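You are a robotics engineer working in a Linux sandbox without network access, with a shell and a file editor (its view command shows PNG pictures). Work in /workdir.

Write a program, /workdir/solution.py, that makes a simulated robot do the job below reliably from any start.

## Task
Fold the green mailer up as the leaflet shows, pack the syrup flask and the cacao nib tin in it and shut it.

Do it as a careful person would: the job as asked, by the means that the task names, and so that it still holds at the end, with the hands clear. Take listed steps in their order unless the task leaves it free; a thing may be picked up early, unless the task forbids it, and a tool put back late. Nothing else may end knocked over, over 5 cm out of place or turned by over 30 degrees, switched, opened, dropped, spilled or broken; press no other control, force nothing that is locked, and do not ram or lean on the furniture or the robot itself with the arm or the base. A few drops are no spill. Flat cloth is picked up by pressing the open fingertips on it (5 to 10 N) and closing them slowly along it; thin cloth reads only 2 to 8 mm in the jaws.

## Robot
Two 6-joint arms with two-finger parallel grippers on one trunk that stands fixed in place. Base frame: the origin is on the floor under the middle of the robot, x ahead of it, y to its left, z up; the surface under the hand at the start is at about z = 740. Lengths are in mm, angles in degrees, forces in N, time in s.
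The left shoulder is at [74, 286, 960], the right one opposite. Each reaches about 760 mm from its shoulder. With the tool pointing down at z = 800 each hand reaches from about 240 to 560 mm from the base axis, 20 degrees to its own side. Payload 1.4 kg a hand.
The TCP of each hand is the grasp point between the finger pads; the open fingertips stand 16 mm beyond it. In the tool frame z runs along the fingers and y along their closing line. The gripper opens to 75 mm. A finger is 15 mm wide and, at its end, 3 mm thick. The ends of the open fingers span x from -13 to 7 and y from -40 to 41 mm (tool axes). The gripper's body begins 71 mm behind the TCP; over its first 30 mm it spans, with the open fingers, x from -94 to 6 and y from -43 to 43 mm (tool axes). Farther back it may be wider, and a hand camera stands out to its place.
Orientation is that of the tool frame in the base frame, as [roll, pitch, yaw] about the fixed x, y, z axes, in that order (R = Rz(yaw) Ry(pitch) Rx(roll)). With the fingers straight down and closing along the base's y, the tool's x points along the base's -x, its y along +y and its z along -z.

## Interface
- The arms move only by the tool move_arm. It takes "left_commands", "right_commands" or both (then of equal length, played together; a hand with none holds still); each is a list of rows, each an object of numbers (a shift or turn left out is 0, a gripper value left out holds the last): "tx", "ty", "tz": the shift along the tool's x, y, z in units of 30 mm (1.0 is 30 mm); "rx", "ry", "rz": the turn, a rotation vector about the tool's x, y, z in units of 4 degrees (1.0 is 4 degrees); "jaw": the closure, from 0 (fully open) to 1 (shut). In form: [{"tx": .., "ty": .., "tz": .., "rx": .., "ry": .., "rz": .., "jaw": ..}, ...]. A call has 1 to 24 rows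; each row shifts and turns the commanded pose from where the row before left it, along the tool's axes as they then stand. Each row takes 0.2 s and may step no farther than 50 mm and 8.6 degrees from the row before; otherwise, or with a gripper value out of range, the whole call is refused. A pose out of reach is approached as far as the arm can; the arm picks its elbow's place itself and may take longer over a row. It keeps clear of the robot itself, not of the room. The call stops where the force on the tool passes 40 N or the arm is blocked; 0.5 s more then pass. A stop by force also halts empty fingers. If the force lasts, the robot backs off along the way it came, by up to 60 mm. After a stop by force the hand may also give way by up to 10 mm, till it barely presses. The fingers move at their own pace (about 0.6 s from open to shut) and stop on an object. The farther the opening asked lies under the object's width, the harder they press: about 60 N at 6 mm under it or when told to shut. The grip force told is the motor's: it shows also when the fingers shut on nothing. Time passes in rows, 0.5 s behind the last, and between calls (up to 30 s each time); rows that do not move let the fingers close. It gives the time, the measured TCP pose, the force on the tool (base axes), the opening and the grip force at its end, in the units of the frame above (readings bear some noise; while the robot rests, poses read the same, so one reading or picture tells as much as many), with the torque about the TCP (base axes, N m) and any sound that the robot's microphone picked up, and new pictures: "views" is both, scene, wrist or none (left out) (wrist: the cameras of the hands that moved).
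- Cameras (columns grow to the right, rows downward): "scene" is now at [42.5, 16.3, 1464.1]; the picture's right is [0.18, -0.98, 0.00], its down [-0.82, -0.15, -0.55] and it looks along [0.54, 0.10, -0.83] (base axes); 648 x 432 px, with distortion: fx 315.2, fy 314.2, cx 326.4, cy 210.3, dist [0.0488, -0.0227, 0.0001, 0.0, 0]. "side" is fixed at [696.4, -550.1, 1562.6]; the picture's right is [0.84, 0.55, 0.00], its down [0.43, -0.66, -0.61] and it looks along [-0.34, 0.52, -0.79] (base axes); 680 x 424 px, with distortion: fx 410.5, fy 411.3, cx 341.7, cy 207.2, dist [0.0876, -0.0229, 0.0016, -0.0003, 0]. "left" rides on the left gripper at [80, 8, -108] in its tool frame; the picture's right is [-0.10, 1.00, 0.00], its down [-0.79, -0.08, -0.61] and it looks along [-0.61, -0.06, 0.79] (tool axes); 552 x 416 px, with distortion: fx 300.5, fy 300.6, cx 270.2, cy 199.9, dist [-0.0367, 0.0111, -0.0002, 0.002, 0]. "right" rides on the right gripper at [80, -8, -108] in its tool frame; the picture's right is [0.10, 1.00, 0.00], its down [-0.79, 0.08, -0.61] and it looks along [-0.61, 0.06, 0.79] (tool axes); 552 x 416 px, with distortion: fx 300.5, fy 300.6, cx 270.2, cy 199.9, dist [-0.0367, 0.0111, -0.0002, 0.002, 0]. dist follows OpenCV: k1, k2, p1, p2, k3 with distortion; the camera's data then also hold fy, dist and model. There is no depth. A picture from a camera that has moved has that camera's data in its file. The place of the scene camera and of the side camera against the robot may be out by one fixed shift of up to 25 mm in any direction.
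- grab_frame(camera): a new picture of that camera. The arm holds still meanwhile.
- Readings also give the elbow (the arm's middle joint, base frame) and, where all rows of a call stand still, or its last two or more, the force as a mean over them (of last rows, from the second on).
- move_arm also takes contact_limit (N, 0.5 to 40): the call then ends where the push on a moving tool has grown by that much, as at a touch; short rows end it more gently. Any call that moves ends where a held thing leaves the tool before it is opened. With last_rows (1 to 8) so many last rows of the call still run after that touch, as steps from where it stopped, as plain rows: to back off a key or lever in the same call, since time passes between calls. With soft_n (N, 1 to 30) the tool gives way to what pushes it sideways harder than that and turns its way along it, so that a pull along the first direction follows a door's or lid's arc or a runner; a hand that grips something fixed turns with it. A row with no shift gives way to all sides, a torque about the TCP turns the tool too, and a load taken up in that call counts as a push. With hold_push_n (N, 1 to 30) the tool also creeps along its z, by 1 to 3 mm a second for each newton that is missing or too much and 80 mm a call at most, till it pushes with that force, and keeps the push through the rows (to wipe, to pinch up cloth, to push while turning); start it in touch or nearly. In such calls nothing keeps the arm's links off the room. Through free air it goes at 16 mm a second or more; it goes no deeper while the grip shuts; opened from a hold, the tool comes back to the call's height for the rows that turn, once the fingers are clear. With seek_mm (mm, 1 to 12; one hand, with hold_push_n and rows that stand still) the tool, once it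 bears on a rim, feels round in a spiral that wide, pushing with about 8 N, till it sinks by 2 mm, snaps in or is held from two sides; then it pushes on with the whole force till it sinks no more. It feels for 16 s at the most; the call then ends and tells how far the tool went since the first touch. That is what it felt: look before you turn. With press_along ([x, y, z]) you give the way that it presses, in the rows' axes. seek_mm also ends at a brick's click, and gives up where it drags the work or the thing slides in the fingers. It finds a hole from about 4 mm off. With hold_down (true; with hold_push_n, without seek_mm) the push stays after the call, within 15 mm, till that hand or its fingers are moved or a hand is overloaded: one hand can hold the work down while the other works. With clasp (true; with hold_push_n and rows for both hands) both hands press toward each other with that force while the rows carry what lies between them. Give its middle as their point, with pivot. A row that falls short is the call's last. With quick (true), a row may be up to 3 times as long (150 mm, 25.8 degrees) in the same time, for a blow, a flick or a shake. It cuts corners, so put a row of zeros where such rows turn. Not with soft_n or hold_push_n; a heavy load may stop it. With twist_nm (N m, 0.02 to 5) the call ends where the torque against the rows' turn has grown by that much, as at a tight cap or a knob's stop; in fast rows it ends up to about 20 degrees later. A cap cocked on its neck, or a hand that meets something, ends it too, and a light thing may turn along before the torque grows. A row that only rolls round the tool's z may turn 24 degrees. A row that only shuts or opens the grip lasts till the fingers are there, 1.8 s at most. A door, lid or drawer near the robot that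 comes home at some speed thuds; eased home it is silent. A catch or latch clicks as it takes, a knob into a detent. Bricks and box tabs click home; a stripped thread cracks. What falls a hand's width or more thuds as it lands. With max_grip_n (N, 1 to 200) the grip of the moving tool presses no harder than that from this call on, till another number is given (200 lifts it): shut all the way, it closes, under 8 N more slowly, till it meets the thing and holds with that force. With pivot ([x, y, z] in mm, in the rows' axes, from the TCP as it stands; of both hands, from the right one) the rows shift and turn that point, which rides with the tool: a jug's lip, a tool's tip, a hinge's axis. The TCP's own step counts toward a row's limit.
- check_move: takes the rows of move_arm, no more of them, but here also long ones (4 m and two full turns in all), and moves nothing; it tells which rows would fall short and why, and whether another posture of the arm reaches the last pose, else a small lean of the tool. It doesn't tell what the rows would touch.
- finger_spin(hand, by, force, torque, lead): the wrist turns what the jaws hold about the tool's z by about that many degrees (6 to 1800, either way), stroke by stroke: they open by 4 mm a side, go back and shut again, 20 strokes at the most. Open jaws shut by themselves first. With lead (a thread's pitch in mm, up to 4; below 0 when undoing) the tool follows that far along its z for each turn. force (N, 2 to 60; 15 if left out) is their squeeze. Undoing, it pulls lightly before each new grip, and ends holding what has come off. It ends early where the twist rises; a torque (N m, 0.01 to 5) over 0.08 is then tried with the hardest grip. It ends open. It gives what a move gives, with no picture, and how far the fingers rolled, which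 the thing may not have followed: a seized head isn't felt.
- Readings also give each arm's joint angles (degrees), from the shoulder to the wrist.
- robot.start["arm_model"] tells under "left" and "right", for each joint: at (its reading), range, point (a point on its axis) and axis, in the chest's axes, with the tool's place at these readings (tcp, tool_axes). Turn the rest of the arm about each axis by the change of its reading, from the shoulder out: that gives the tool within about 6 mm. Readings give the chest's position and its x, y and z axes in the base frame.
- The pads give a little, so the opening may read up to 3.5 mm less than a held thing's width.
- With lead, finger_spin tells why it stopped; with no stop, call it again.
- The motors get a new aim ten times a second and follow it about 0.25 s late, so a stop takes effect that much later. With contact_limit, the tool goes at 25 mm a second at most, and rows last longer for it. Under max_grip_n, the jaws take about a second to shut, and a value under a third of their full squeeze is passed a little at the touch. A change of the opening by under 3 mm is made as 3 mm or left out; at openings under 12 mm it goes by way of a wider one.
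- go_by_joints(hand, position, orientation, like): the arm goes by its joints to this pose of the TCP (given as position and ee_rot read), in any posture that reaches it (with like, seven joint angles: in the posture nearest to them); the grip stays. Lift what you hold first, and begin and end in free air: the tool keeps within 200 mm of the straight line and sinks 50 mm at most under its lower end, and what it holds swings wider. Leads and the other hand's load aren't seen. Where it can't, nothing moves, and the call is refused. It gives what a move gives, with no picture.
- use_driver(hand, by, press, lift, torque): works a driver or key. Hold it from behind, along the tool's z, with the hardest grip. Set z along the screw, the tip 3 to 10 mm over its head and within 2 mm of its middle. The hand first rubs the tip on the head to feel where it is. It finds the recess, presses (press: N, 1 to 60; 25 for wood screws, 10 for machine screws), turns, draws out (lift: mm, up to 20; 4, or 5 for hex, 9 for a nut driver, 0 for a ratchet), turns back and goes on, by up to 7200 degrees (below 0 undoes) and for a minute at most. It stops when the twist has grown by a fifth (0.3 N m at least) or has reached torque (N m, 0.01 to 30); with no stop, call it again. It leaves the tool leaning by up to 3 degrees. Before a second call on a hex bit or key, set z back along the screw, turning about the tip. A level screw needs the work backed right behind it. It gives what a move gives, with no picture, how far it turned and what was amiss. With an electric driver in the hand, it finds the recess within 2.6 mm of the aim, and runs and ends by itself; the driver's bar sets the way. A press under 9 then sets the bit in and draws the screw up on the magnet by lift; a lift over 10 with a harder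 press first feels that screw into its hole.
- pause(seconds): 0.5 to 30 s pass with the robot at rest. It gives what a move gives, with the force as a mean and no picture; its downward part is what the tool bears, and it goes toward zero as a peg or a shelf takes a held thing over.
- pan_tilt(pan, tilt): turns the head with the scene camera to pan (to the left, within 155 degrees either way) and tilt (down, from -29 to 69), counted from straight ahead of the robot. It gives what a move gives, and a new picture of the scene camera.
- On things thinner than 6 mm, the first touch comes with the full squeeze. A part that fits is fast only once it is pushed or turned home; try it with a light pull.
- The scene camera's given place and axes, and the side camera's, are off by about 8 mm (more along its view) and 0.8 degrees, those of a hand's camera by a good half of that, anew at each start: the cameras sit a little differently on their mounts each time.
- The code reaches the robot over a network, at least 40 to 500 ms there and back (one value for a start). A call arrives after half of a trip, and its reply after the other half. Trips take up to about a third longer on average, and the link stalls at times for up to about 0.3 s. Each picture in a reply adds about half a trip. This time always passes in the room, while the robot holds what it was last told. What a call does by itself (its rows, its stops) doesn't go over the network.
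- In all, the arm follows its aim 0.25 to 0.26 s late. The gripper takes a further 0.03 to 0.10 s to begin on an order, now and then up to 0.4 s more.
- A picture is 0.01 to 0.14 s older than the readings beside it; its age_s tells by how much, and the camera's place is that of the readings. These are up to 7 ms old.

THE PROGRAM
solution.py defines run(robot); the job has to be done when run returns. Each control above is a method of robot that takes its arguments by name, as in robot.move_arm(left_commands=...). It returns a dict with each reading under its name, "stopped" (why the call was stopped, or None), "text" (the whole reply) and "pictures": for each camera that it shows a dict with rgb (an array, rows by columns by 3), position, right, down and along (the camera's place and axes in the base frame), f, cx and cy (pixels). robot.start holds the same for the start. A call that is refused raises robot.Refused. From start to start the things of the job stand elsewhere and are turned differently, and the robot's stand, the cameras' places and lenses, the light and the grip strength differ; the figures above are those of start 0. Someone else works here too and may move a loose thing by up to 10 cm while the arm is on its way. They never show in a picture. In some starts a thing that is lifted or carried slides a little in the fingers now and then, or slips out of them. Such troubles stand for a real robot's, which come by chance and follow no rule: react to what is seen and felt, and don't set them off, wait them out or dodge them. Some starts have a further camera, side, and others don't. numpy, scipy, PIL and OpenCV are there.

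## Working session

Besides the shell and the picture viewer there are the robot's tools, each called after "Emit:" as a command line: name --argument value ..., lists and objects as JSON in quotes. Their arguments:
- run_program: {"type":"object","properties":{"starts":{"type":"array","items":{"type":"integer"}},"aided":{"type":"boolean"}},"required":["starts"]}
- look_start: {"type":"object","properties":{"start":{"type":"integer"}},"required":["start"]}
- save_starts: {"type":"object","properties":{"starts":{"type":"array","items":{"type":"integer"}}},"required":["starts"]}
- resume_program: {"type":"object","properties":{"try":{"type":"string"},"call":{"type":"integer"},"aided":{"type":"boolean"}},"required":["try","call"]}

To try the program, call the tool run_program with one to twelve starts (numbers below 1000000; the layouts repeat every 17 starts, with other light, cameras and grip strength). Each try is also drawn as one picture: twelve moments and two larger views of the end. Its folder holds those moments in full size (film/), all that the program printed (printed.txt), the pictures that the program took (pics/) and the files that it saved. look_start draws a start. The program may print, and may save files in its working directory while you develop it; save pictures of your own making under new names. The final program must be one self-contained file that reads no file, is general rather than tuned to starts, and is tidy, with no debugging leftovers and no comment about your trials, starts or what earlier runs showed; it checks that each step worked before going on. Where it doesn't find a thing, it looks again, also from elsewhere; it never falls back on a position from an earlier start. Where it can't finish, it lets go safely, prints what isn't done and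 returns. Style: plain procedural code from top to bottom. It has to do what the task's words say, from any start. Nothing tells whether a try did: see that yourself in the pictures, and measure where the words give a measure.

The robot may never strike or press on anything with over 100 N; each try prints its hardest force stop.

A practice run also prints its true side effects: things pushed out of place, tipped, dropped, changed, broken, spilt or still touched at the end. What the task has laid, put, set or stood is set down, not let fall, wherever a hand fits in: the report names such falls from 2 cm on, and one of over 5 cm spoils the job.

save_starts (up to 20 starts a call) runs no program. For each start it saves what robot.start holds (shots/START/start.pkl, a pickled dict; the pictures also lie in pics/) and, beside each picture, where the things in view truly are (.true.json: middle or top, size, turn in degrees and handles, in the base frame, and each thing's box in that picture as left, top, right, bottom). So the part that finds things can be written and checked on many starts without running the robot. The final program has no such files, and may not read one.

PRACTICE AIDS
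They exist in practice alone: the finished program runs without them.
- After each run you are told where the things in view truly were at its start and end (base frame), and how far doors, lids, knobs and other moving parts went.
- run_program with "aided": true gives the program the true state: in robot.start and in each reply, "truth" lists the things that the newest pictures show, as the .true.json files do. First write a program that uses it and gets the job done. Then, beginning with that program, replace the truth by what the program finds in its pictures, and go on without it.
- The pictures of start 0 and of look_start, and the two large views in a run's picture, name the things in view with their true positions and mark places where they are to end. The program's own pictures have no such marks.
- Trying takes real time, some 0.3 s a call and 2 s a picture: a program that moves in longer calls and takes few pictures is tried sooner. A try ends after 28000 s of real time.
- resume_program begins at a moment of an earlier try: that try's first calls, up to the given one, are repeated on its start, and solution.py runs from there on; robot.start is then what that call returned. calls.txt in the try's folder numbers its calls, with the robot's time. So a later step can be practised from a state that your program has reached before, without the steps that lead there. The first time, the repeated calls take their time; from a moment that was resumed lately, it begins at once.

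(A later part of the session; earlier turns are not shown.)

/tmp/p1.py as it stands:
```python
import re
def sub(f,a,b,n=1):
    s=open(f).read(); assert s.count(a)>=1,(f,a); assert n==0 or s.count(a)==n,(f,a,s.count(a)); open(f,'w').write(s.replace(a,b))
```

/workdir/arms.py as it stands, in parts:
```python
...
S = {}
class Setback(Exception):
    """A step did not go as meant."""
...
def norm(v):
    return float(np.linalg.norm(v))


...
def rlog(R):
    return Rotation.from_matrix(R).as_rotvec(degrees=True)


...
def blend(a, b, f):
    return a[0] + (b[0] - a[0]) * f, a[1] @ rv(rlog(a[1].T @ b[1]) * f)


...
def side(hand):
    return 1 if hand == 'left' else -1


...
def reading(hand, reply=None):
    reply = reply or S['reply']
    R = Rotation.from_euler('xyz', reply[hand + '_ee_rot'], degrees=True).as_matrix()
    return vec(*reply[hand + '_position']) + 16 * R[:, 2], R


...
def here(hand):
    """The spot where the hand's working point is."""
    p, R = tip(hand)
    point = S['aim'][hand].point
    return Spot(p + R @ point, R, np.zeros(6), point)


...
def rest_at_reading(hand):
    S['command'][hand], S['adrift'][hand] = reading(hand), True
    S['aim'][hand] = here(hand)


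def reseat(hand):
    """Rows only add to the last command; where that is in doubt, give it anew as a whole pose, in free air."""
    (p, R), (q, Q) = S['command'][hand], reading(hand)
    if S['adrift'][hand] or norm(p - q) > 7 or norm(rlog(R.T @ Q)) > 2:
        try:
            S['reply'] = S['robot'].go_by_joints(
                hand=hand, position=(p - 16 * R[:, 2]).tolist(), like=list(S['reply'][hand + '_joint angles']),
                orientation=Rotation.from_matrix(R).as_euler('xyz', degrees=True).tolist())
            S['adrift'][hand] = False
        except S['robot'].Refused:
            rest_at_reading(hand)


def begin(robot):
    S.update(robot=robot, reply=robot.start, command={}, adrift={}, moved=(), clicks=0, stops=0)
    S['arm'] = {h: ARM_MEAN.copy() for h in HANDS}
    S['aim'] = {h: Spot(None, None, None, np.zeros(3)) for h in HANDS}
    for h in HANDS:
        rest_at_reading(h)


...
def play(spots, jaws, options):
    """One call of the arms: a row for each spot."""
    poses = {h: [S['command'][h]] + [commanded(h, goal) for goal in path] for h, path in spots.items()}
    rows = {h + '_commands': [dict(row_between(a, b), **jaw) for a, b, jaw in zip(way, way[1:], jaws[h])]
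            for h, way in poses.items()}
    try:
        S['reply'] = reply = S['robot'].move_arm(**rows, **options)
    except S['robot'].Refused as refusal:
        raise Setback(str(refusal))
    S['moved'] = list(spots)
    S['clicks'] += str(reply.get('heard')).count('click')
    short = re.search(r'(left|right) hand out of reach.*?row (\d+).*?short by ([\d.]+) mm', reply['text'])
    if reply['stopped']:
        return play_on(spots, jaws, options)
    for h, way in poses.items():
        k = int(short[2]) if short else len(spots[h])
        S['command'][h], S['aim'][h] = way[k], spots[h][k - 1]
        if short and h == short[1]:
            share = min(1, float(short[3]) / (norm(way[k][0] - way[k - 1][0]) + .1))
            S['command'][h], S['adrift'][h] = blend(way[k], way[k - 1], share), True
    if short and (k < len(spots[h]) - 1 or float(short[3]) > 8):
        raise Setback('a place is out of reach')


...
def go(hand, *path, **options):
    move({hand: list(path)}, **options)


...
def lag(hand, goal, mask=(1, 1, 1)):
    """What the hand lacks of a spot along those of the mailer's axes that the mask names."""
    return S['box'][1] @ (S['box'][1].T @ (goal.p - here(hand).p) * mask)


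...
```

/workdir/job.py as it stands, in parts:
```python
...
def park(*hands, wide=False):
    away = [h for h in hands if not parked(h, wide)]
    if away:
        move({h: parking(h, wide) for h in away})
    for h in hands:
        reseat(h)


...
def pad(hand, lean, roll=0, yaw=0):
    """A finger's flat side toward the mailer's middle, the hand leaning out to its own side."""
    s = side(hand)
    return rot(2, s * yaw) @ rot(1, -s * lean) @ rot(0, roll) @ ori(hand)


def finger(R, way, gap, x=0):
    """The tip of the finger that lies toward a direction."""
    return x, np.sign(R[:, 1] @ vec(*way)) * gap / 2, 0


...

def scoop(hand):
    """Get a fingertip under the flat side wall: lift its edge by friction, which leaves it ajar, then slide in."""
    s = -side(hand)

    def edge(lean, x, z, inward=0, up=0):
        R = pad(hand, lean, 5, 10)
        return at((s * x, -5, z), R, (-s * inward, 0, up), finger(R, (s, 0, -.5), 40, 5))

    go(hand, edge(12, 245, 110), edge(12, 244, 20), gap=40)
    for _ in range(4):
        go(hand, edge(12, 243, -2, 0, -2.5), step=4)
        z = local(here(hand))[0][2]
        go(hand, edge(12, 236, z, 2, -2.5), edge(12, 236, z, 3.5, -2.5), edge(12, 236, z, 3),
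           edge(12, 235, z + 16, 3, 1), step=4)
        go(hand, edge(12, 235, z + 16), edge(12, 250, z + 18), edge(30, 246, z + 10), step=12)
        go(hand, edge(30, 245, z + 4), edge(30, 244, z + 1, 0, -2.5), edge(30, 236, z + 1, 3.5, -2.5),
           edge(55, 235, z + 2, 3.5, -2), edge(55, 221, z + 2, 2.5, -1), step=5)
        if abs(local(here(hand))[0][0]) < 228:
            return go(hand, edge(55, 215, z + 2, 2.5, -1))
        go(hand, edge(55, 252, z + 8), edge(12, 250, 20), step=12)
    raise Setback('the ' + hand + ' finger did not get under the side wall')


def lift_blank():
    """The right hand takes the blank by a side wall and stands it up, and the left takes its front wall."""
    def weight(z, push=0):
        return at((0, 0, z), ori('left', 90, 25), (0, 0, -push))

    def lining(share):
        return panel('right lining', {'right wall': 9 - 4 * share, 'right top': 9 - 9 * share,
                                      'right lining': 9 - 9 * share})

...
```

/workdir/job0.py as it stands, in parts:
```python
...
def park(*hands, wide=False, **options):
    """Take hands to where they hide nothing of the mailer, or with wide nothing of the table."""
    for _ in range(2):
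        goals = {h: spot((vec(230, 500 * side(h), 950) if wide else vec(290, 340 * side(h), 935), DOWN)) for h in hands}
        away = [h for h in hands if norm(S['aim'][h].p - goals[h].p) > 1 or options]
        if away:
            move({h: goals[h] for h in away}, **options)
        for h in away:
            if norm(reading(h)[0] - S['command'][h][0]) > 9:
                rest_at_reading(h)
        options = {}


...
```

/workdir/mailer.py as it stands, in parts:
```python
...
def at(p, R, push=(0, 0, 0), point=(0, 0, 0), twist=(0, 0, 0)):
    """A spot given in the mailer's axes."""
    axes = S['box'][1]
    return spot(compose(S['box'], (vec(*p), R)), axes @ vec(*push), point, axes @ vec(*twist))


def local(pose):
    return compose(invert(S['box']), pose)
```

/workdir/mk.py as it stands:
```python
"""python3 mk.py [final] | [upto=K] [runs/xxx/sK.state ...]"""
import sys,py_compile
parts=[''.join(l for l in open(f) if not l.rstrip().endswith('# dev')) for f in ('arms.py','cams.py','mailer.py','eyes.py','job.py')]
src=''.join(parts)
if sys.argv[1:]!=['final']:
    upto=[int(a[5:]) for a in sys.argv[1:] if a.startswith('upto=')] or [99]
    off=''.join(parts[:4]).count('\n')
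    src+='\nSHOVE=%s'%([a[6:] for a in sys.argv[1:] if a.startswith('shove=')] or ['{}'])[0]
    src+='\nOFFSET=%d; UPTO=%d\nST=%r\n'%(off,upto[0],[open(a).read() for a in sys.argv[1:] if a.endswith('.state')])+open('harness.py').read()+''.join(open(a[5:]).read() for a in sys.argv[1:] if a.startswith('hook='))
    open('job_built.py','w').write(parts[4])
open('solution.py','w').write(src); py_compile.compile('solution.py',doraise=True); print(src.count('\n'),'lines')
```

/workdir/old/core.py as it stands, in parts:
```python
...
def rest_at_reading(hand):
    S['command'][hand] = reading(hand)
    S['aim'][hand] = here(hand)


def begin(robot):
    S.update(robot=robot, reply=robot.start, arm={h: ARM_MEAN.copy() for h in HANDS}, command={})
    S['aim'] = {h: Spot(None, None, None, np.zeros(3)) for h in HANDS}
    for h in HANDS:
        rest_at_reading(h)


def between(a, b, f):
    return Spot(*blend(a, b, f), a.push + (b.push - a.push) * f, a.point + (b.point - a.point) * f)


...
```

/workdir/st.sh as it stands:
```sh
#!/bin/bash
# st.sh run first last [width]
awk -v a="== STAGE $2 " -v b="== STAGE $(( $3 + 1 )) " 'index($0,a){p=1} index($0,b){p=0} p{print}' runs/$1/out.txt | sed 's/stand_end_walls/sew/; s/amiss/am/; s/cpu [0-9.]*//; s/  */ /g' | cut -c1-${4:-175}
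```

```bash
cd /workdir; cat > /tmp/e3.py <<'EOF'
exec(open('/tmp/p1.py').read())
sub('arms.py','''    S['command'][hand], S['adrift'][hand] = reading(hand), True
    S['aim'][hand] = here(hand)


def reseat(hand):
    """Rows only add to the last command; where that is in doubt, give it anew as a whole pose, in free air."""
    (p, R), (q, Q) = S['command'][hand], reading(hand)
    if S['adrift'][hand] or norm(p - q) > 7 or norm(rlog(R.T @ Q)) > 2:
        try:
            S['reply'] = S['robot'].go_by_joints(
                hand=hand, position=(p - 16 * R[:, 2]).tolist(), like=list(S['reply'][hand + '_joint angles']),
                orientation=Rotation.from_matrix(R).as_euler('xyz', degrees=True).tolist())
            S['adrift'][hand] = False
        except S['robot'].Refused:
            rest_at_reading(hand)
''','''    S['command'][hand] = reading(hand)
    S['aim'][hand] = here(hand)


def reseat(hand):
    """Rows only add to the last command, and their errors add up: give it anew as a whole pose, in free air."""
    p, R = S['command'][hand]
    try:
        S['reply'] = S['robot'].go_by_joints(
            hand=hand, position=(p - 16 * R[:, 2]).tolist(), like=list(S['reply'][hand + '_joint angles']),
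            orientation=Rotation.from_matrix(R).as_euler('xyz', degrees=True).tolist())
    except S['robot'].Refused:
        rest_at_reading(hand)
''')
sub('arms.py',"command={}, adrift={}, ","command={}, ")
sub('arms.py',"S['command'][h], S['adrift'][h] = blend(way[k], way[k - 1], share), True","S['command'][h] = blend(way[k], way[k - 1], share)")
sub('job.py','''    for h in hands:
        reseat(h)
''','''    for h in away:
        reseat(h)
''')
s=open('job.py').read()
a=s.index('def scoop(hand):'); b=s.index('def lift_blank():')
s=s[:a]+'''def scoop(hand):
    """Get a fingertip under the flat side wall: lift its edge by friction, which leaves it ajar, then slide in.
    Where the finger meets the edge instead, it begins anew from there and lifts it higher."""
    def edge(lean, x, z, inward=0, up=0):
        R = pad(hand, lean, 5, 10)
        return at((s * (x + shift), -5, z), R, (-s * inward, 0, up), finger(R, (s, 0, -.5), 40, 5))

    s, shift = -side(hand), 0
    go(hand, edge(12, 245, 110), edge(12, 244, 20), gap=40)
    for lift in (LIFT, 24, 28, 28):
        go(hand, edge(12, 243, -2, 0, -2.5), step=4)
        z = local(here(hand))[0][2]
        go(hand, edge(12, 236, z, 2, -2.5), edge(12, 236, z, 3.5, -2.5), edge(12, 236, z, 3),
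           edge(12, 235, z + lift, 3, 1), step=4)
        go(hand, edge(12, 235, z + lift), edge(12, 250, z + lift + 2), edge(30, 246, z + 10), step=12)
        z -= max(0, -lag(hand, S['aim'][hand])[2] - 3)
        go(hand, edge(30, 245, z + 4), edge(30, 244, z + 1, 0, -2.5), edge(30, 236, z + 1, 3.5, -2.5),
           edge(55, 235, z + 2, 3.5, -2), edge(55, 221, z + 2, 2.5, -1), step=5)
        reached = abs(local(here(hand))[0][0])
        if reached < 228 + shift:
            return go(hand, edge(55, 215, z + 2, 2.5, -1))
        shift = np.clip(reached - 235, -12, 4)
        go(hand, edge(55, 252, z + 8), edge(12, 250, 20), step=12)
    raise Setback('the ' + hand + ' finger did not get under the side wall')


'''+s[b:]
open('job.py','w').write(s)
EOF
python3 /tmp/e3.py; grep -n adrift *.py | grep -v -E 'solution|job_built|job0'; echo 'LIFT=26' > hooks/lift.py; sed -i '1i\\' hooks/lift.py; python3 mk.py upto=3 hook=hooks/lift.py; grep -h 'scoop:230' runs/062*/out.txt | cut -c1-70 | head -20
```

```text
1876 lines
59 t114 scoop:230 r(247 -3 14) lag(-1 -2 -3) F(0 0 0) o40 | Rwal=0
126 t258 scoop:230 r(245 -2 13) lag(1 -3 -2) F(-1 -2 1) o40 | 
223 t427 scoop:230 l(-247 1 17) lag(1 -6 -6) F(0 1 1) o40 | Llin=1 Lto
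228 t439 scoop:230 l(-247 2 18) lag(1 -7 -6) F(0 1 0) o40 | 
233 t451 scoop:230 l(-247 3 17) lag(1 -8 -6) F(0 1 0) o40 | Ltop=1 Lwa
238 t463 scoop:230 l(-247 0 16) lag(1 -5 -5) F(1 -2 1) o40 | 
249 t484 scoop:230 l(-246 2 18) lag(0 -7 -6) F(0 0 0) o40 | Llin=1 Lto
260 t504 scoop:230 l(-247 4 19) lag(1 -9 -7) F(1 -1 0) o40 | 
265 t516 scoop:230 l(-248 4 19) lag(2 -9 -7) F(1 0 1) o40 | Llin=1 Lto
283 t547 scoop:230 l(-248 4 20) lag(2 -9 -8) F(0 -1 1) o40 | Llin=1 Lt
294 t568 scoop:230 l(-249 8 20) lag(3 -13 -8) F(0 0 1) o40 | 
299 t580 scoop:230 l(-249 8 20) lag(3 -13 -8) F(1 -1 2) o40 | 
310 t601 scoop:230 l(-250 10 20) lag(4 -15 -8) F(1 -1 1) o40 | 
328 t632 scoop:230 l(-247 -2 13) lag(1 -3 -2) F(1 2 0) o40 | Lwal=0
50 t102 scoop:230 r(245 -4 13) lag(1 -1 -2) F(1 1 1) o40 | Rwal=0
120 t260 scoop:230 r(246 -4 12) lag(0 -1 -2) F(-1 -2 1) o40 | Rwal=4
186 t390 scoop:230 l(-246 -4 12) lag(0 -1 0) F(-1 2 0) o40 | box=(382 
62 t133 scoop:230 r(246 -6 12) lag(0 1 0) F(-1 -2 0) o40 | Rwal=0
67 t145 scoop:230 r(246 -3 11) lag(0 -2 0) F(0 -1 1) o40 | Rwal=0
157 t339 scoop:230 r(246 -3 15) lag(0 -2 -2) F(0 1 0) o40 | Rwal=4
```

Emit:
run_program --starts '[186,177,102]' --aided true

```text
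start 186: the program ran to its end; ended at 547 s after 303 calls; force stops 0; side effects: none; picture: runs/064_start186/film.png
truly, at the start (base frame, mm): green mailer middle [284.0, -37.0, 741.0], turned -105.0 degrees; syrup flask middle [445.0, 237.0, 751.0], turned 8.0 degrees; green mailer inside top [288.0, -38.0, 743.0], turned -105.0 degrees; cacao nib tin middle [347.0, -378.0, 750.0], turned 17.0 degrees; green mailer left outer wall middle [317.0, 87.0, 741.0], turned to -0.0 degrees (shut 90.0, open 0.0); green mailer left wall top middle [326.0, 123.0, 741.0], turned to 0.0 degrees (shut 90.0, open 0.0); green mailer right back ear middle [341.0, -171.0, 741.0], turned to 0.0 degrees (shut 90.0, open 0.0); green mailer left inner wall middle [336.0, 159.0, 741.0], turned to 0.0 degrees (shut 90.0, open 0.0); green mailer left back ear middle [400.0, 51.0, 741.0], turned to 0.0 degrees (shut 90.0, open 0.0); green mailer left front ear middle [227.0, 97.0, 741.0], turned to -0.0 degrees (shut 90.0, open 0.0); green mailer right wall top middle [242.0, -198.0, 741.0], turned to 0.0 degrees (shut 90.0, open 0.0); green mailer right outer wall middle [251.0, -161.0, 741.0], turned to -0.0 degrees (shut 90.0, open 0.0); green mailer right lid wing middle [431.0, -187.0, 741.0], turned to 0.0 degrees (shut 90.0, open 0.0); green mailer right inner wall middle [232.0, -234.0, 741.0], turned to 0.0 degrees (shut 90.0, open 0.0); green mailer back wall middle [372.0, -60.0, 741.0], turned to -0.0 degrees (shut 90.0, open 0.0); green mailer front wall middle [196.0, -14.0, 741.0], turned to 0.0 degrees (shut 90.0, open 0.0)
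truly, at the end (base frame, mm): green mailer middle [304.0, 17.0, 742.0], turned -84.0 degrees; syrup flask middle [444.0, 421.0, 751.0], turned 36.0 degrees; green mailer inside top [308.0, 17.0, 743.0], turned -84.0 degrees; cacao nib tin middle [350.0, -423.0, 750.0], turned 9.0 degrees; green mailer left inner wall middle [283.0, 219.0, 742.0], turned to -0.0 degrees (shut 90.0, open 0.0); green mailer left wall top middle [286.0, 182.0, 742.0], turned to 0.3 degrees (shut 90.0, open 0.0); green mailer right inner wall middle [325.0, -185.0, 742.0], turned to 0.3 degrees (shut 90.0, open 0.0); green mailer left outer wall middle [290.0, 144.0, 742.0], turned to 0.1 degrees (shut 90.0, open 0.0); green mailer right wall top middle [321.0, -148.0, 742.0], turned to 0.3 degrees (shut 90.0, open 0.0); green mailer left back ear middle [381.0, 140.0, 742.0], turned to 0.0 degrees (shut 90.0, open 0.0); green mailer right outer wall middle [317.0, -111.0, 742.0], turned to 0.3 degrees (shut 90.0, open 0.0); green mailer left front ear middle [203.0, 122.0, 742.0], turned to 0.0 degrees (shut 90.0, open 0.0); green mailer right front ear middle [227.0, -107.0, 742.0], turned to 0.0 degrees (shut 90.0, open 0.0); green mailer left lid wing middle [472.0, 142.0, 742.0], turned to 0.0 degrees (shut 90.0, open 0.0); green mailer right back ear middle [405.0, -88.0, 742.0], turned to 0.1 degrees (shut 90.0, open 0.0); green mailer back wall middle [394.0, 26.0, 741.0], turned to -0.0 degrees (shut 90.0, open 0.0)
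truly, parts that move: green mailer left outer wall turns from 90 (shut) to 0 (open) degrees: -0 at the start, -0 to 0.1 on the way, 0.1 at the end; green mailer left wall top turns from 90 (shut) to 0 (open) degrees: 0 at the start, 0 to 0.3 on the way, 0.3 at the end; green mailer right back ear turns from 90 (shut) to 0 (open) degrees: 0 at the start, 0 to 0.1 on the way, 0.1 at the end; green mailer left inner wall turns from 90 (shut) to 0 (open) degrees: 0 at the start, 0 to 0 on the way, -0 at the end; green mailer left back ear turns from 90 (shut) to 0 (open) degrees: 0 at the start, 0 to 0 on the way, 0 at the end; green mailer left front ear turns from 90 (shut) to 0 (open) degrees: -0 at the start, -0 to -0 on the way, 0 at the end; green mailer right wall top turns from 90 (shut) to 0 (open) degrees: 0 at the start, 0 to 4.7 on the way, 0.3 at the end; green mailer right outer wall turns from 90 (shut) to 0 (open) degrees: -0 at the start, -0 to 7.2 on the way, 0.3 at the end
Not done: raising the front and back wall, setting the mailer straight, folding the left ears in, folding the right ears in, creasing the right wall, rolling the right wall over, rolling the left wall over, packing the flask, packing the tin, folding the wings, folding the tuck flap, shutting the lid. the right finger did not get under the side wall

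start 177: the program ran to its end; ended at 619 s after 307 calls; force stops 0; side effects: none; picture: runs/064_start177/film.png
truly, at the start (base frame, mm): green mailer middle [277.0, -43.0, 741.0], turned -84.0 degrees; syrup flask middle [414.0, 305.0, 751.0], turned 117.0 degrees; green mailer inside top [281.0, -42.0, 743.0], turned -84.0 degrees; cacao nib tin middle [386.0, -382.0, 750.0], turned 68.0 degrees; green mailer left back ear middle [355.0, 81.0, 741.0], turned to 0.0 degrees (shut 90.0, open 0.0); green mailer right back ear middle [378.0, -148.0, 741.0], turned to 0.0 degrees (shut 90.0, open 0.0); green mailer left wall top middle [260.0, 122.0, 741.0], turned to 0.0 degrees (shut 90.0, open 0.0); green mailer left outer wall middle [264.0, 85.0, 741.0], turned to -0.0 degrees (shut 90.0, open 0.0); green mailer right wall top middle [294.0, -208.0, 741.0], turned to 0.0 degrees (shut 90.0, open 0.0); green mailer right outer wall middle [290.0, -170.0, 741.0], turned to -0.0 degrees (shut 90.0, open 0.0); green mailer left inner wall middle [257.0, 159.0, 741.0], turned to 0.0 degrees (shut 90.0, open 0.0); green mailer right inner wall middle [298.0, -245.0, 741.0], turned to 0.0 degrees (shut 90.0, open 0.0); green mailer left lid wing middle [446.0, 83.0, 741.0], turned to 0.0 degrees (shut 90.0, open 0.0); green mailer right lid wing middle [468.0, -131.0, 741.0], turned to 0.0 degrees (shut 90.0, open 0.0); green mailer left front ear middle [176.0, 63.0, 741.0], turned to -0.0 degrees (shut 90.0, open 0.0); green mailer right front ear middle [200.0, -166.0, 741.0], turned to -0.0 degrees (shut 90.0, open 0.0)
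truly, at the end (base frame, mm): green mailer middle [313.0, 13.0, 741.0], turned -84.0 degrees; syrup flask middle [418.0, 423.0, 751.0], turned 136.0 degrees; green mailer inside top [317.0, 13.0, 743.0], turned -84.0 degrees; cacao nib tin middle [389.0, -423.0, 750.0], turned 62.0 degrees; green mailer left inner wall middle [293.0, 215.0, 742.0], turned to -0.0 degrees (shut 90.0, open 0.0); green mailer right inner wall middle [333.0, -189.0, 742.0], turned to 0.3 degrees (shut 90.0, open 0.0); green mailer left wall top middle [296.0, 178.0, 742.0], turned to 0.2 degrees (shut 90.0, open 0.0); green mailer right wall top middle [329.0, -152.0, 742.0], turned to 0.1 degrees (shut 90.0, open 0.0); green mailer left outer wall middle [300.0, 140.0, 742.0], turned to 0.0 degrees (shut 90.0, open 0.0); green mailer left back ear middle [391.0, 136.0, 742.0], turned to 0.0 degrees (shut 90.0, open 0.0); green mailer right outer wall middle [325.0, -115.0, 742.0], turned to 0.2 degrees (shut 90.0, open 0.0); green mailer right front ear middle [235.0, -111.0, 742.0], turned to 0.0 degrees (shut 90.0, open 0.0); green mailer left front ear middle [212.0, 118.0, 742.0], turned to 0.0 degrees (shut 90.0, open 0.0); green mailer right back ear middle [413.0, -93.0, 742.0], turned to 0.1 degrees (shut 90.0, open 0.0); green mailer left lid wing middle [482.0, 137.0, 742.0], turned to 0.0 degrees (shut 90.0, open 0.0); green mailer right lid wing middle [503.0, -77.0, 742.0], turned to 0.0 degrees (shut 90.0, open 0.0)
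truly, parts that move: green mailer left back ear turns from 90 (shut) to 0 (open) degrees: 0 at the start, 0 to 0 on the way, 0 at the end; green mailer right back ear turns from 90 (shut) to 0 (open) degrees: 0 at the start, 0 to 0.1 on the way, 0.1 at the end; green mailer left wall top turns from 90 (shut) to 0 (open) degrees: 0 at the start, 0 to 0.2 on the way, 0.2 at the end; green mailer left outer wall turns from 90 (shut) to 0 (open) degrees: -0 at the start, -0 to 0.1 on the way, 0 at the end; green mailer right wall top turns from 90 (shut) to 0 (open) degrees: 0 at the start, 0 to 4.6 on the way, 0.1 at the end; green mailer right outer wall turns from 90 (shut) to 0 (open) degrees: -0 at the start, -0 to 7.4 on the way, 0.2 at the end; green mailer left inner wall turns from 90 (shut) to 0 (open) degrees: 0 at the start, 0 to 0 on the way, -0 at the end; green mailer right inner wall turns from 90 (shut) to 0 (open) degrees: 0 at the start, 0 to 4.2 on the way, 0.3 at the end
Not done: raising the front and back wall, setting the mailer straight, folding the left ears in, folding the right ears in, creasing the right wall, rolling the right wall over, rolling the left wall over, packing the flask, packing the tin, folding the wings, folding the tuck flap, shutting the lid. the right finger did not get under the side wall

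start 102: the program ran to its end; ended at 289 s after 155 calls; force stops 0; side effects: none; picture: runs/064_start102/film.png
truly, at the start (base frame, mm): green mailer middle [317.0, -108.0, 741.0], turned -82.0 degrees; syrup flask middle [333.0, 226.0, 751.0], turned 20.0 degrees; green mailer inside top [321.0, -107.0, 743.0], turned -82.0 degrees; cacao nib tin middle [545.0, -312.0, 750.0], turned -115.0 degrees; green mailer left inner wall middle [288.0, 93.0, 741.0], turned to 0.0 degrees (shut 90.0, open 0.0); green mailer left wall top middle [293.0, 56.0, 741.0], turned to 0.0 degrees (shut 90.0, open 0.0); green mailer left outer wall middle [299.0, 19.0, 741.0], turned to -0.0 degrees (shut 90.0, open 0.0); green mailer left front ear middle [212.0, -7.0, 741.0], turned to -0.0 degrees (shut 90.0, open 0.0); green mailer left back ear middle [389.0, 19.0, 741.0], turned to 0.0 degrees (shut 90.0, open 0.0); green mailer front wall middle [228.0, -121.0, 741.0], turned to 0.0 degrees (shut 90.0, open 0.0); green mailer left lid wing middle [480.0, 25.0, 741.0], turned to 0.0 degrees (shut 90.0, open 0.0); green mailer back wall middle [408.0, -95.0, 741.0], turned to -0.0 degrees (shut 90.0, open 0.0); green mailer right inner wall middle [347.0, -309.0, 741.0], turned to 0.0 degrees (shut 90.0, open 0.0); green mailer right wall top middle [342.0, -272.0, 741.0], turned to 0.0 degrees (shut 90.0, open 0.0); green mailer lid middle [496.0, -82.0, 741.0], turned to -0.0 degrees (shut 90.0, open 0.0); green mailer right front ear middle [246.0, -235.0, 741.0], turned to -0.0 degrees (shut 90.0, open 0.0)
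truly, at the end (base frame, mm): green mailer middle [375.0, 2.0, 741.0], turned -91.0 degrees; syrup flask middle [344.0, 415.0, 751.0], turned 56.0 degrees; green mailer inside top [379.0, 2.0, 743.0], turned -91.0 degrees; cacao nib tin middle [434.0, -429.0, 750.0], turned -129.0 degrees; green mailer left inner wall middle [379.0, 205.0, 744.0], turned to 1.2 degrees (shut 90.0, open 0.0); green mailer right inner wall middle [371.0, -201.0, 742.0], turned to 0.5 degrees (shut 90.0, open 0.0); green mailer left wall top middle [378.0, 168.0, 742.0], turned to 1.1 degrees (shut 90.0, open 0.0); green mailer left front ear middle [309.0, 119.0, 772.0], turned to -1.2 degrees (shut 90.0, open 0.0); green mailer right wall top middle [372.0, -164.0, 742.0], turned to 0.7 degrees (shut 90.0, open 0.0); green mailer right front ear middle [304.0, -112.0, 772.0], turned to -1.2 degrees (shut 90.0, open 0.0); green mailer left outer wall middle [377.0, 130.0, 742.0], turned to 0.6 degrees (shut 90.0, open 0.0); green mailer right outer wall middle [372.0, -126.0, 742.0], turned to 0.1 degrees (shut 90.0, open 0.0); green mailer left back ear middle [453.0, 116.0, 768.0], turned to 0.0 degrees (shut 90.0, open 0.0); green mailer left lid wing middle [506.0, 107.0, 842.0], turned to 0.7 degrees (shut 90.0, open 0.0); green mailer right back ear middle [449.0, -114.0, 768.0], turned to 0.0 degrees (shut 90.0, open 0.0); green mailer right lid wing middle [502.0, -108.0, 842.0], turned to 0.5 degrees (shut 90.0, open 0.0)
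truly, parts that move: green mailer left inner wall turns from 90 (shut) to 0 (open) degrees: 0 at the start, 0 to 1.2 on the way, 1.2 at the end; green mailer left wall top turns from 90 (shut) to 0 (open) degrees: 0 at the start, -0.1 to 1.2 on the way, 1.1 at the end; green mailer left outer wall turns from 90 (shut) to 0 (open) degrees: -0 at the start, -1.7 to 2.2 on the way, 0.6 at the end; green mailer left front ear turns from 90 (shut) to 0 (open) degrees: -0 at the start, -2.1 to -0 on the way, -1.2 at the end; green mailer left back ear turns from 90 (shut) to 0 (open) degrees: 0 at the start, -0.4 to 0.1 on the way, 0 at the end; green mailer front wall turns from 90 (shut) to 0 (open) degrees: 0 at the start, -9.4 to 137.4 on the way, 69.6 at the end; green mailer left lid wing turns from 90 (shut) to 0 (open) degrees: 0 at the start, 0 to 0.7 on the way, 0.7 at the end; green mailer back wall turns from 90 (shut) to 0 (open) degrees: -0 at the start, -0 to 136.9 on the way, 54.1 at the end
The mailer is folded, packed and shut.
```

```bash
cd /workdir; for s in 186 177 102; do echo "-- $s"; ./st.sh 064_start$s 3 3 140 | grep -E 'scoop|SURVEY' | head -19 | cut -c1-135; done; grep -h RESEAT runs/064_start102/out.txt | head -24 | cut -c1-80
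```

```text
-- 186
50 SURVEY straighten:176 (290 -34 -104) true (284 -37 741 -105 0) am 0.00 | 
60 SURVEY straighten:176 (309 -1 -87) true (303 -4 742 -88 0) am 0.00 | 
63 t111 scoop:224 r(246 -4 22) lag(-2 -1 -2) F(1 0 0) o40 | 
64 t113 scoop:226 r(245 -6 2) lag(-2 1 -4) F(2 0 7) o40 | 
65 t116 scoop:228 r(234 -6 28) lag(1 1 1) F(2 1 -1) o40 | Rlin=4 Rtop=4 Rwal=6
66 t118 scoop:230 r(246 -4 14) lag(0 -1 -1) F(-1 1 0) o40 | Rlin=1 Rtop=0 Rwal=0
67 t121 scoop:232 r(232 -7 4) lag(-11 2 0) F(9 -2 6) o40 | box=(304 2 741 -87 0)
68 t124 scoop:238 r(248 -7 18) lag(-1 2 2) F(1 -1 -1) o40 | 
69 t125 scoop:226 r(243 -6 3) lag(-3 1 -5) F(1 1 9) o40 | 
70 t128 scoop:228 r(229 -5 25) lag(3 0 1) F(2 1 -1) o40 | Rlin=3 Rtop=4 Rwal=6
71 t130 scoop:230 r(243 -4 14) lag(0 -1 -1) F(-1 0 0) o40 | Rlin=1 Rtop=0 Rwal=0
72 t133 scoop:232 r(229 -5 4) lag(-11 0 0) F(8 -1 5) o40 | box=(304 5 741 -87 0)
73 t136 scoop:238 r(244 -6 18) lag(0 1 2) F(0 1 -1) o40 | 
74 t138 scoop:226 r(240 -5 2) lag(-3 0 -4) F(2 -1 8) o40 | 
75 t141 scoop:228 r(225 -3 30) lag(4 -2 1) F(2 1 0) o40 | Rlin=4 Rtop=4 Rwal=7
76 t143 scoop:230 r(239 -4 14) lag(1 -1 -1) F(0 0 0) o40 | Rlin=0 Rtop=0 Rwal=0
77 t146 scoop:232 r(224 -5 4) lag(-10 0 0) F(10 -2 6) o40 | box=(304 9 741 -87 0)
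78 t148 scoop:238 r(240 -6 18) lag(-1 1 2) F(0 -1 0) o40 | 
79 t150 scoop:226 r(236 -6 2) lag(-3 1 -4) F(1 -1 11) o40 | 
-- 177
50 SURVEY straighten:176 (273 -42 -84) true (277 -43 741 -84 0) am 0.00 | 
60 SURVEY straighten:176 (304 -6 -84) true (308 -7 742 -84 0) am 0.00 | 
63 t124 scoop:224 r(246 -2 22) lag(-2 -3 -2) F(-1 1 2) o40 | 
64 t126 scoop:226 r(245 -5 2) lag(-2 0 -4) F(2 0 6) o40 | 
65 t130 scoop:228 r(234 -6 28) lag(1 1 0) F(3 -2 -1) o40 | Rlin=4 Rtop=4 Rwal=6
66 t132 scoop:230 r(246 -3 14) lag(0 -2 -2) F(0 1 0) o40 | Rlin=1 Rtop=0 Rwal=0
67 t135 scoop:232 r(235 -4 4) lag(-14 -1 1) F(10 -2 5) o40 | box=(308 -4 741 -84 0)
68 t138 scoop:238 r(250 -8 18) lag(0 3 2) F(0 -1 0) o40 | 
69 t140 scoop:226 r(245 -4 2) lag(-2 -1 -4) F(1 -2 6) o40 | 
70 t143 scoop:228 r(232 -6 25) lag(3 1 1) F(2 1 -1) o40 | Rlin=3 Rtop=4 Rwal=6
71 t145 scoop:230 r(245 -5 13) lag(0 0 -1) F(-1 -2 1) o40 | Rlin=1 Rtop=0 Rwal=0
72 t148 scoop:232 r(232 -5 3) lag(-11 0 1) F(10 -2 5) o40 | box=(308 -1 741 -84 0)
73 t151 scoop:238 r(248 -6 18) lag(-1 1 2) F(0 -1 0) o40 | 
74 t153 scoop:226 r(242 -4 2) lag(-2 -1 -4) F(1 -2 7) o40 | 
75 t156 scoop:228 r(228 -5 30) lag(4 0 0) F(2 2 -1) o40 | Rlin=4 Rtop=5 Rwal=7
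76 t158 scoop:230 r(243 -3 14) lag(0 -2 -2) F(0 -1 0) o40 | Rlin=0 Rtop=0 Rwal=0
77 t162 scoop:232 r(231 0 4) lag(-13 -5 1) F(9 -3 4) o40 | box=(308 0 741 -84 0)
78 t165 scoop:238 r(246 -5 18) lag(0 0 2) F(1 1 -2) o40 | 
79 t167 scoop:226 r(241 -3 3) lag(-2 -2 -5) F(1 0 6) o40 | 
-- 102
50 SURVEY straighten:176 (322 -102 -81) true (317 -108 741 -82 0) am 0.00 | 
61 SURVEY straighten:176 (327 -16 -83) true (323 -22 742 -84 0) am 0.00 | 
64 t115 scoop:224 r(246 -3 24) lag(-2 -2 -4) F(0 -1 0) o40 | 
65 t116 scoop:226 r(245 -3 2) lag(-2 -2 -4) F(1 0 6) o40 | 
66 t119 scoop:228 r(233 -5 27) lag(2 0 1) F(4 0 0) o40 | Rlin=4 Rtop=5 Rwal=6
67 t121 scoop:230 r(246 -6 13) lag(0 1 -1) F(-1 0 0) o40 | Rlin=0 Rtop=0 Rwal=0
68 t124 scoop:232 r(235 -3 3) lag(-14 -2 0) F(9 -2 3) o40 | box=(324 -19 741 -84 0)
69 t127 scoop:238 r(250 -9 18) lag(0 4 2) F(1 2 -1) o40 | 
70 t128 scoop:226 r(244 -8 1) lag(-2 3 -3) F(1 -1 6) o40 | 
71 t131 scoop:228 r(231 -8 25) lag(4 3 1) F(1 0 -1) o40 | Rlin=4 Rtop=4 Rwal=6
72 t133 scoop:230 r(246 -4 13) lag(0 -1 -1) F(-1 -1 0) o40 | Rlin=1 Rtop=0 Rwal=0
73 t136 scoop:232 r(233 -6 3) lag(-13 1 0) F(10 -2 4) o40 | box=(324 -17 741 -83 0)
74 t139 scoop:238 r(250 -7 19) lag(-1 2 1) F(0 -1 -1) o40 | 
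75 t140 scoop:226 r(243 -5 1) lag(-1 0 -3) F(1 0 7) o40 | 
76 t143 scoop:228 r(229 -7 26) lag(5 2 3) F(2 -2 1) o40 | Rlin=4 Rtop=4 Rwal=7
77 t145 scoop:230 r(244 -5 13) lag(0 0 -2) F(0 0 0) o40 | Rlin=1 Rtop=0 Rwal=0
78 t148 scoop:232 r(232 -5 3) lag(-13 0 0) F(9 -1 2) o40 | box=(324 -16 741 -83 0)
79 t151 scoop:238 r(249 -7 18) lag(-2 2 2) F(-1 2 0) o40 | 
80 t152 scoop:226 r(242 -4 1) lag(-2 -1 -3) F(1 -1 7) o40 | 
2 t4 RESEAT left (-3 0 1) (0 0 0) (-3 0 0) (0 0 0) None
3 t5 RESEAT right (-1 -2 -1) (0 0 0) (-1 -2 -1) (0 0 0) None
14 t29 RESEAT left (-3 -1 0) (0 0 0) (-1 1 0) (0 0 0) None
24 t51 RESEAT right (-1 -1 0) (0 0 0) (0 0 0) (0 0 1) None
27 t56 RESEAT left (0 1 0) (0 0 0) (-1 1 0) (0 0 0) None
28 t56 RESEAT right (0 -2 1) (0 -1 0) (1 -1 1) (0 -1 0) None
36 t70 RESEAT left (0 -1 -2) (0 0 -1) (1 -1 -2) (0 0 0) None
45 t85 RESEAT right (2 0 0) (0 0 0) (1 0 -1) (0 0 0) None
48 t88 RESEAT left (0 -1 -1) (0 0 0) (0 0 0) (0 0 0) None
49 t88 RESEAT right (-1 0 0) (0 0 0) (-1 0 0) (0 0 0) None
59 t106 RESEAT left (-2 -2 -2) (0 0 0) (0 -1 -1) (0 0 0) None
60 t106 RESEAT right (0 2 -4) (0 0 0) (-1 1 -2) (0 1 0) None
92 t170 RESEAT right (3 5 -1) (0 0 0) (2 2 -1) (0 0 0) None
98 t180 RESEAT left (2 0 1) (0 0 0) (1 0 0) (0 0 0) None
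99 t181 RESEAT right (1 2 -1) (0 0 0) (1 2 -1) (0 0 0) None
100 t181 RESEAT left (1 0 0) (0 0 0) (1 0 0) (0 0 0) None
108 t195 RESEAT left (1 -1 -1) (0 0 0) (1 -1 -1) (0 0 0) None
109 t196 RESEAT right (1 2 -2) (0 0 0) (0 1 -1) (0 0 0) None
153 t288 RESEAT left (-1 -1 -2) (0 0 -1) (0 -1 -1) (0 0 -1) None
154 t289 RESEAT right (-2 0 1) (0 0 0) (-2 0 0) (0 0 0) None
```

```bash
cd /workdir && ls && ls bak bak/061 hooks && wc -l arms.py cams.py mailer.py eyes.py job.py && grep -n "def " job.py
```

```text
__pycache__
arms.py
bak
cal.pkl
cam.py
cams.py
crop.py
d1.txt
d2.txt
dp.py
dry.py
drydir
eyes.py
harness.py
hooks
job.py
job0.py
job_built.py
mailer.py
mk.py
model.py
mont.py
obs.py
old
ot.py
pics
rp.py
runs
s8.sh
sc.py
sew.py
sew2.py
shots
sk.py
sm.sh
smoke.py
solution.py
st.sh
start0
t.py
truth.py
v
vt.py
bak:
050
052
060
061
arms.py
cams.py
eyes.py
harness.py
job.py
mailer.py

bak/061:
arms.py
cams.py
eyes.py
harness.py
job.py
mailer.py

hooks:
bump.py
lid13.py
lift.py
nocheck.py
slip13.py
text.py
  354 arms.py
  147 cams.py
   66 mailer.py
  177 eyes.py
 1021 job.py
 1765 total
9:def parking(hand, wide=False):
14:def parked(hand, wide=False):
18:def park(*hands, wide=False):
26:def scene_view():
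31:def wrist_view(hand):
36:def set_place(place):
40:def view_from(hand, x, y):
47:def survey(*free, scan=()):
65:def find_blank():
77:def measure_arms():
112:def locate(name):
127:def from_shoulder(hand, p):
131:def stretched(hand, p, push=(0, 0, 0)):
138:def drag(ways, pull):
150:def hand_for(place):
154:def slide_item(name, place):
164:def clear_item(name):
172:def straighten(goal, leeway):
189:def pad(hand, lean, roll=0, yaw=0):
195:def finger(R, way, gap, x=0):
200:def tilted(point, y, yaw, angle):
206:def pinches(hand, goal, **options):
211:def pinch(hand, goal, **options):
216:def scoop(hand):
219:    def edge(lean, x, z, inward=0, up=0):
242:def lift_blank():
244:    def weight(z, push=0):
247:    def lining(share):
273:def wall_spot(pose, depth, lean):
278:def take_front_wall(sagged, pose):
288:def about(held, line, push, moment):
293:def fold_back_wall():
295:    def hang(angle, push=0, moment=0, x=FOLD_X, y=0, z=0, yaw=FOLD_YAW):
309:def fold_front_wall():
311:    def bend(point, yaw, tilt, angle, push, moment):
317:    def crease(tilt):
336:def end_walls_raised():
341:def raise_end_walls():
362:def fetch_mailer():
365:    def on_wall(place, out=0):
369:    def beside(place):
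386:def strayed():
394:def survey_at_home(*free, scan=()):
404:def holder(hand, z, push=0):
411:def hold(hand):
418:def unhold(hand):
422:def sweep_ear(hand, end):
428:    def on_ear(angle, push):
447:def fold_ears(hand):
463:def on_door(hand, angle, r, lean, push):
472:def raise_door(hand, *further):
483:def crease_right_wall():
496:def draw_wall(end):
501:    def on_top(y, z, down=0, inward=0):
512:def rail(hand, x, z, down=0, inward=0, y=0, yaw=-90, roll=0, back=0):
518:def lift_rails():
524:def bear_on_ears():
527:    def on_ears(z, down=0):
549:def stand_end_walls():
572:def wrapping(hand, lean, x, z, inward=0, down=0, gap=58):
577:def astride(hand, z, down=0, x=90):
581:def wall_names(hand):
585:def rolled(hand):
593:def wrap(hand):
613:def clear_of_wall(hand):
617:def sink_tabs(hand):
634:def seat_wall(hand):
636:    def on_top(z, down=0):
644:def roll_wall(hand):
665:def close_right_wall():
693:def close_left_wall():
719:def in_mailer(name):
730:def pick(name):
738:    def over(z):
757:def pack(name):
765:    def inside(z, down=0, x=0):
795:def crease_wings():
797:    def on_wing(hand, angle, out=0):
817:def squeeze_wings():
819:    def astride_lid(hand, x, front, gap, inward=0):
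824:    def path(*stops):
838:def fold_wings():
851:def lid_from_side():
861:def crease_tuck():
863:    def on_tuck(tilt, angle, out=0, back=0, down=0, moment=0, lid=0):
870:    def let_go(angle, lid):
898:def tuck_in():
901:    def on_flap(lid, tuck, turn, gap, back=0, down=0, lean=55, r=42):
906:    def press_home():
928:    def on_lid(gap, turn, y, z, down):
938:def shut_lid():
939:    def on_lid(z, down=0):
962:def withdraw():
978:def attempt(step, *arguments):
1010:def run(robot):
```

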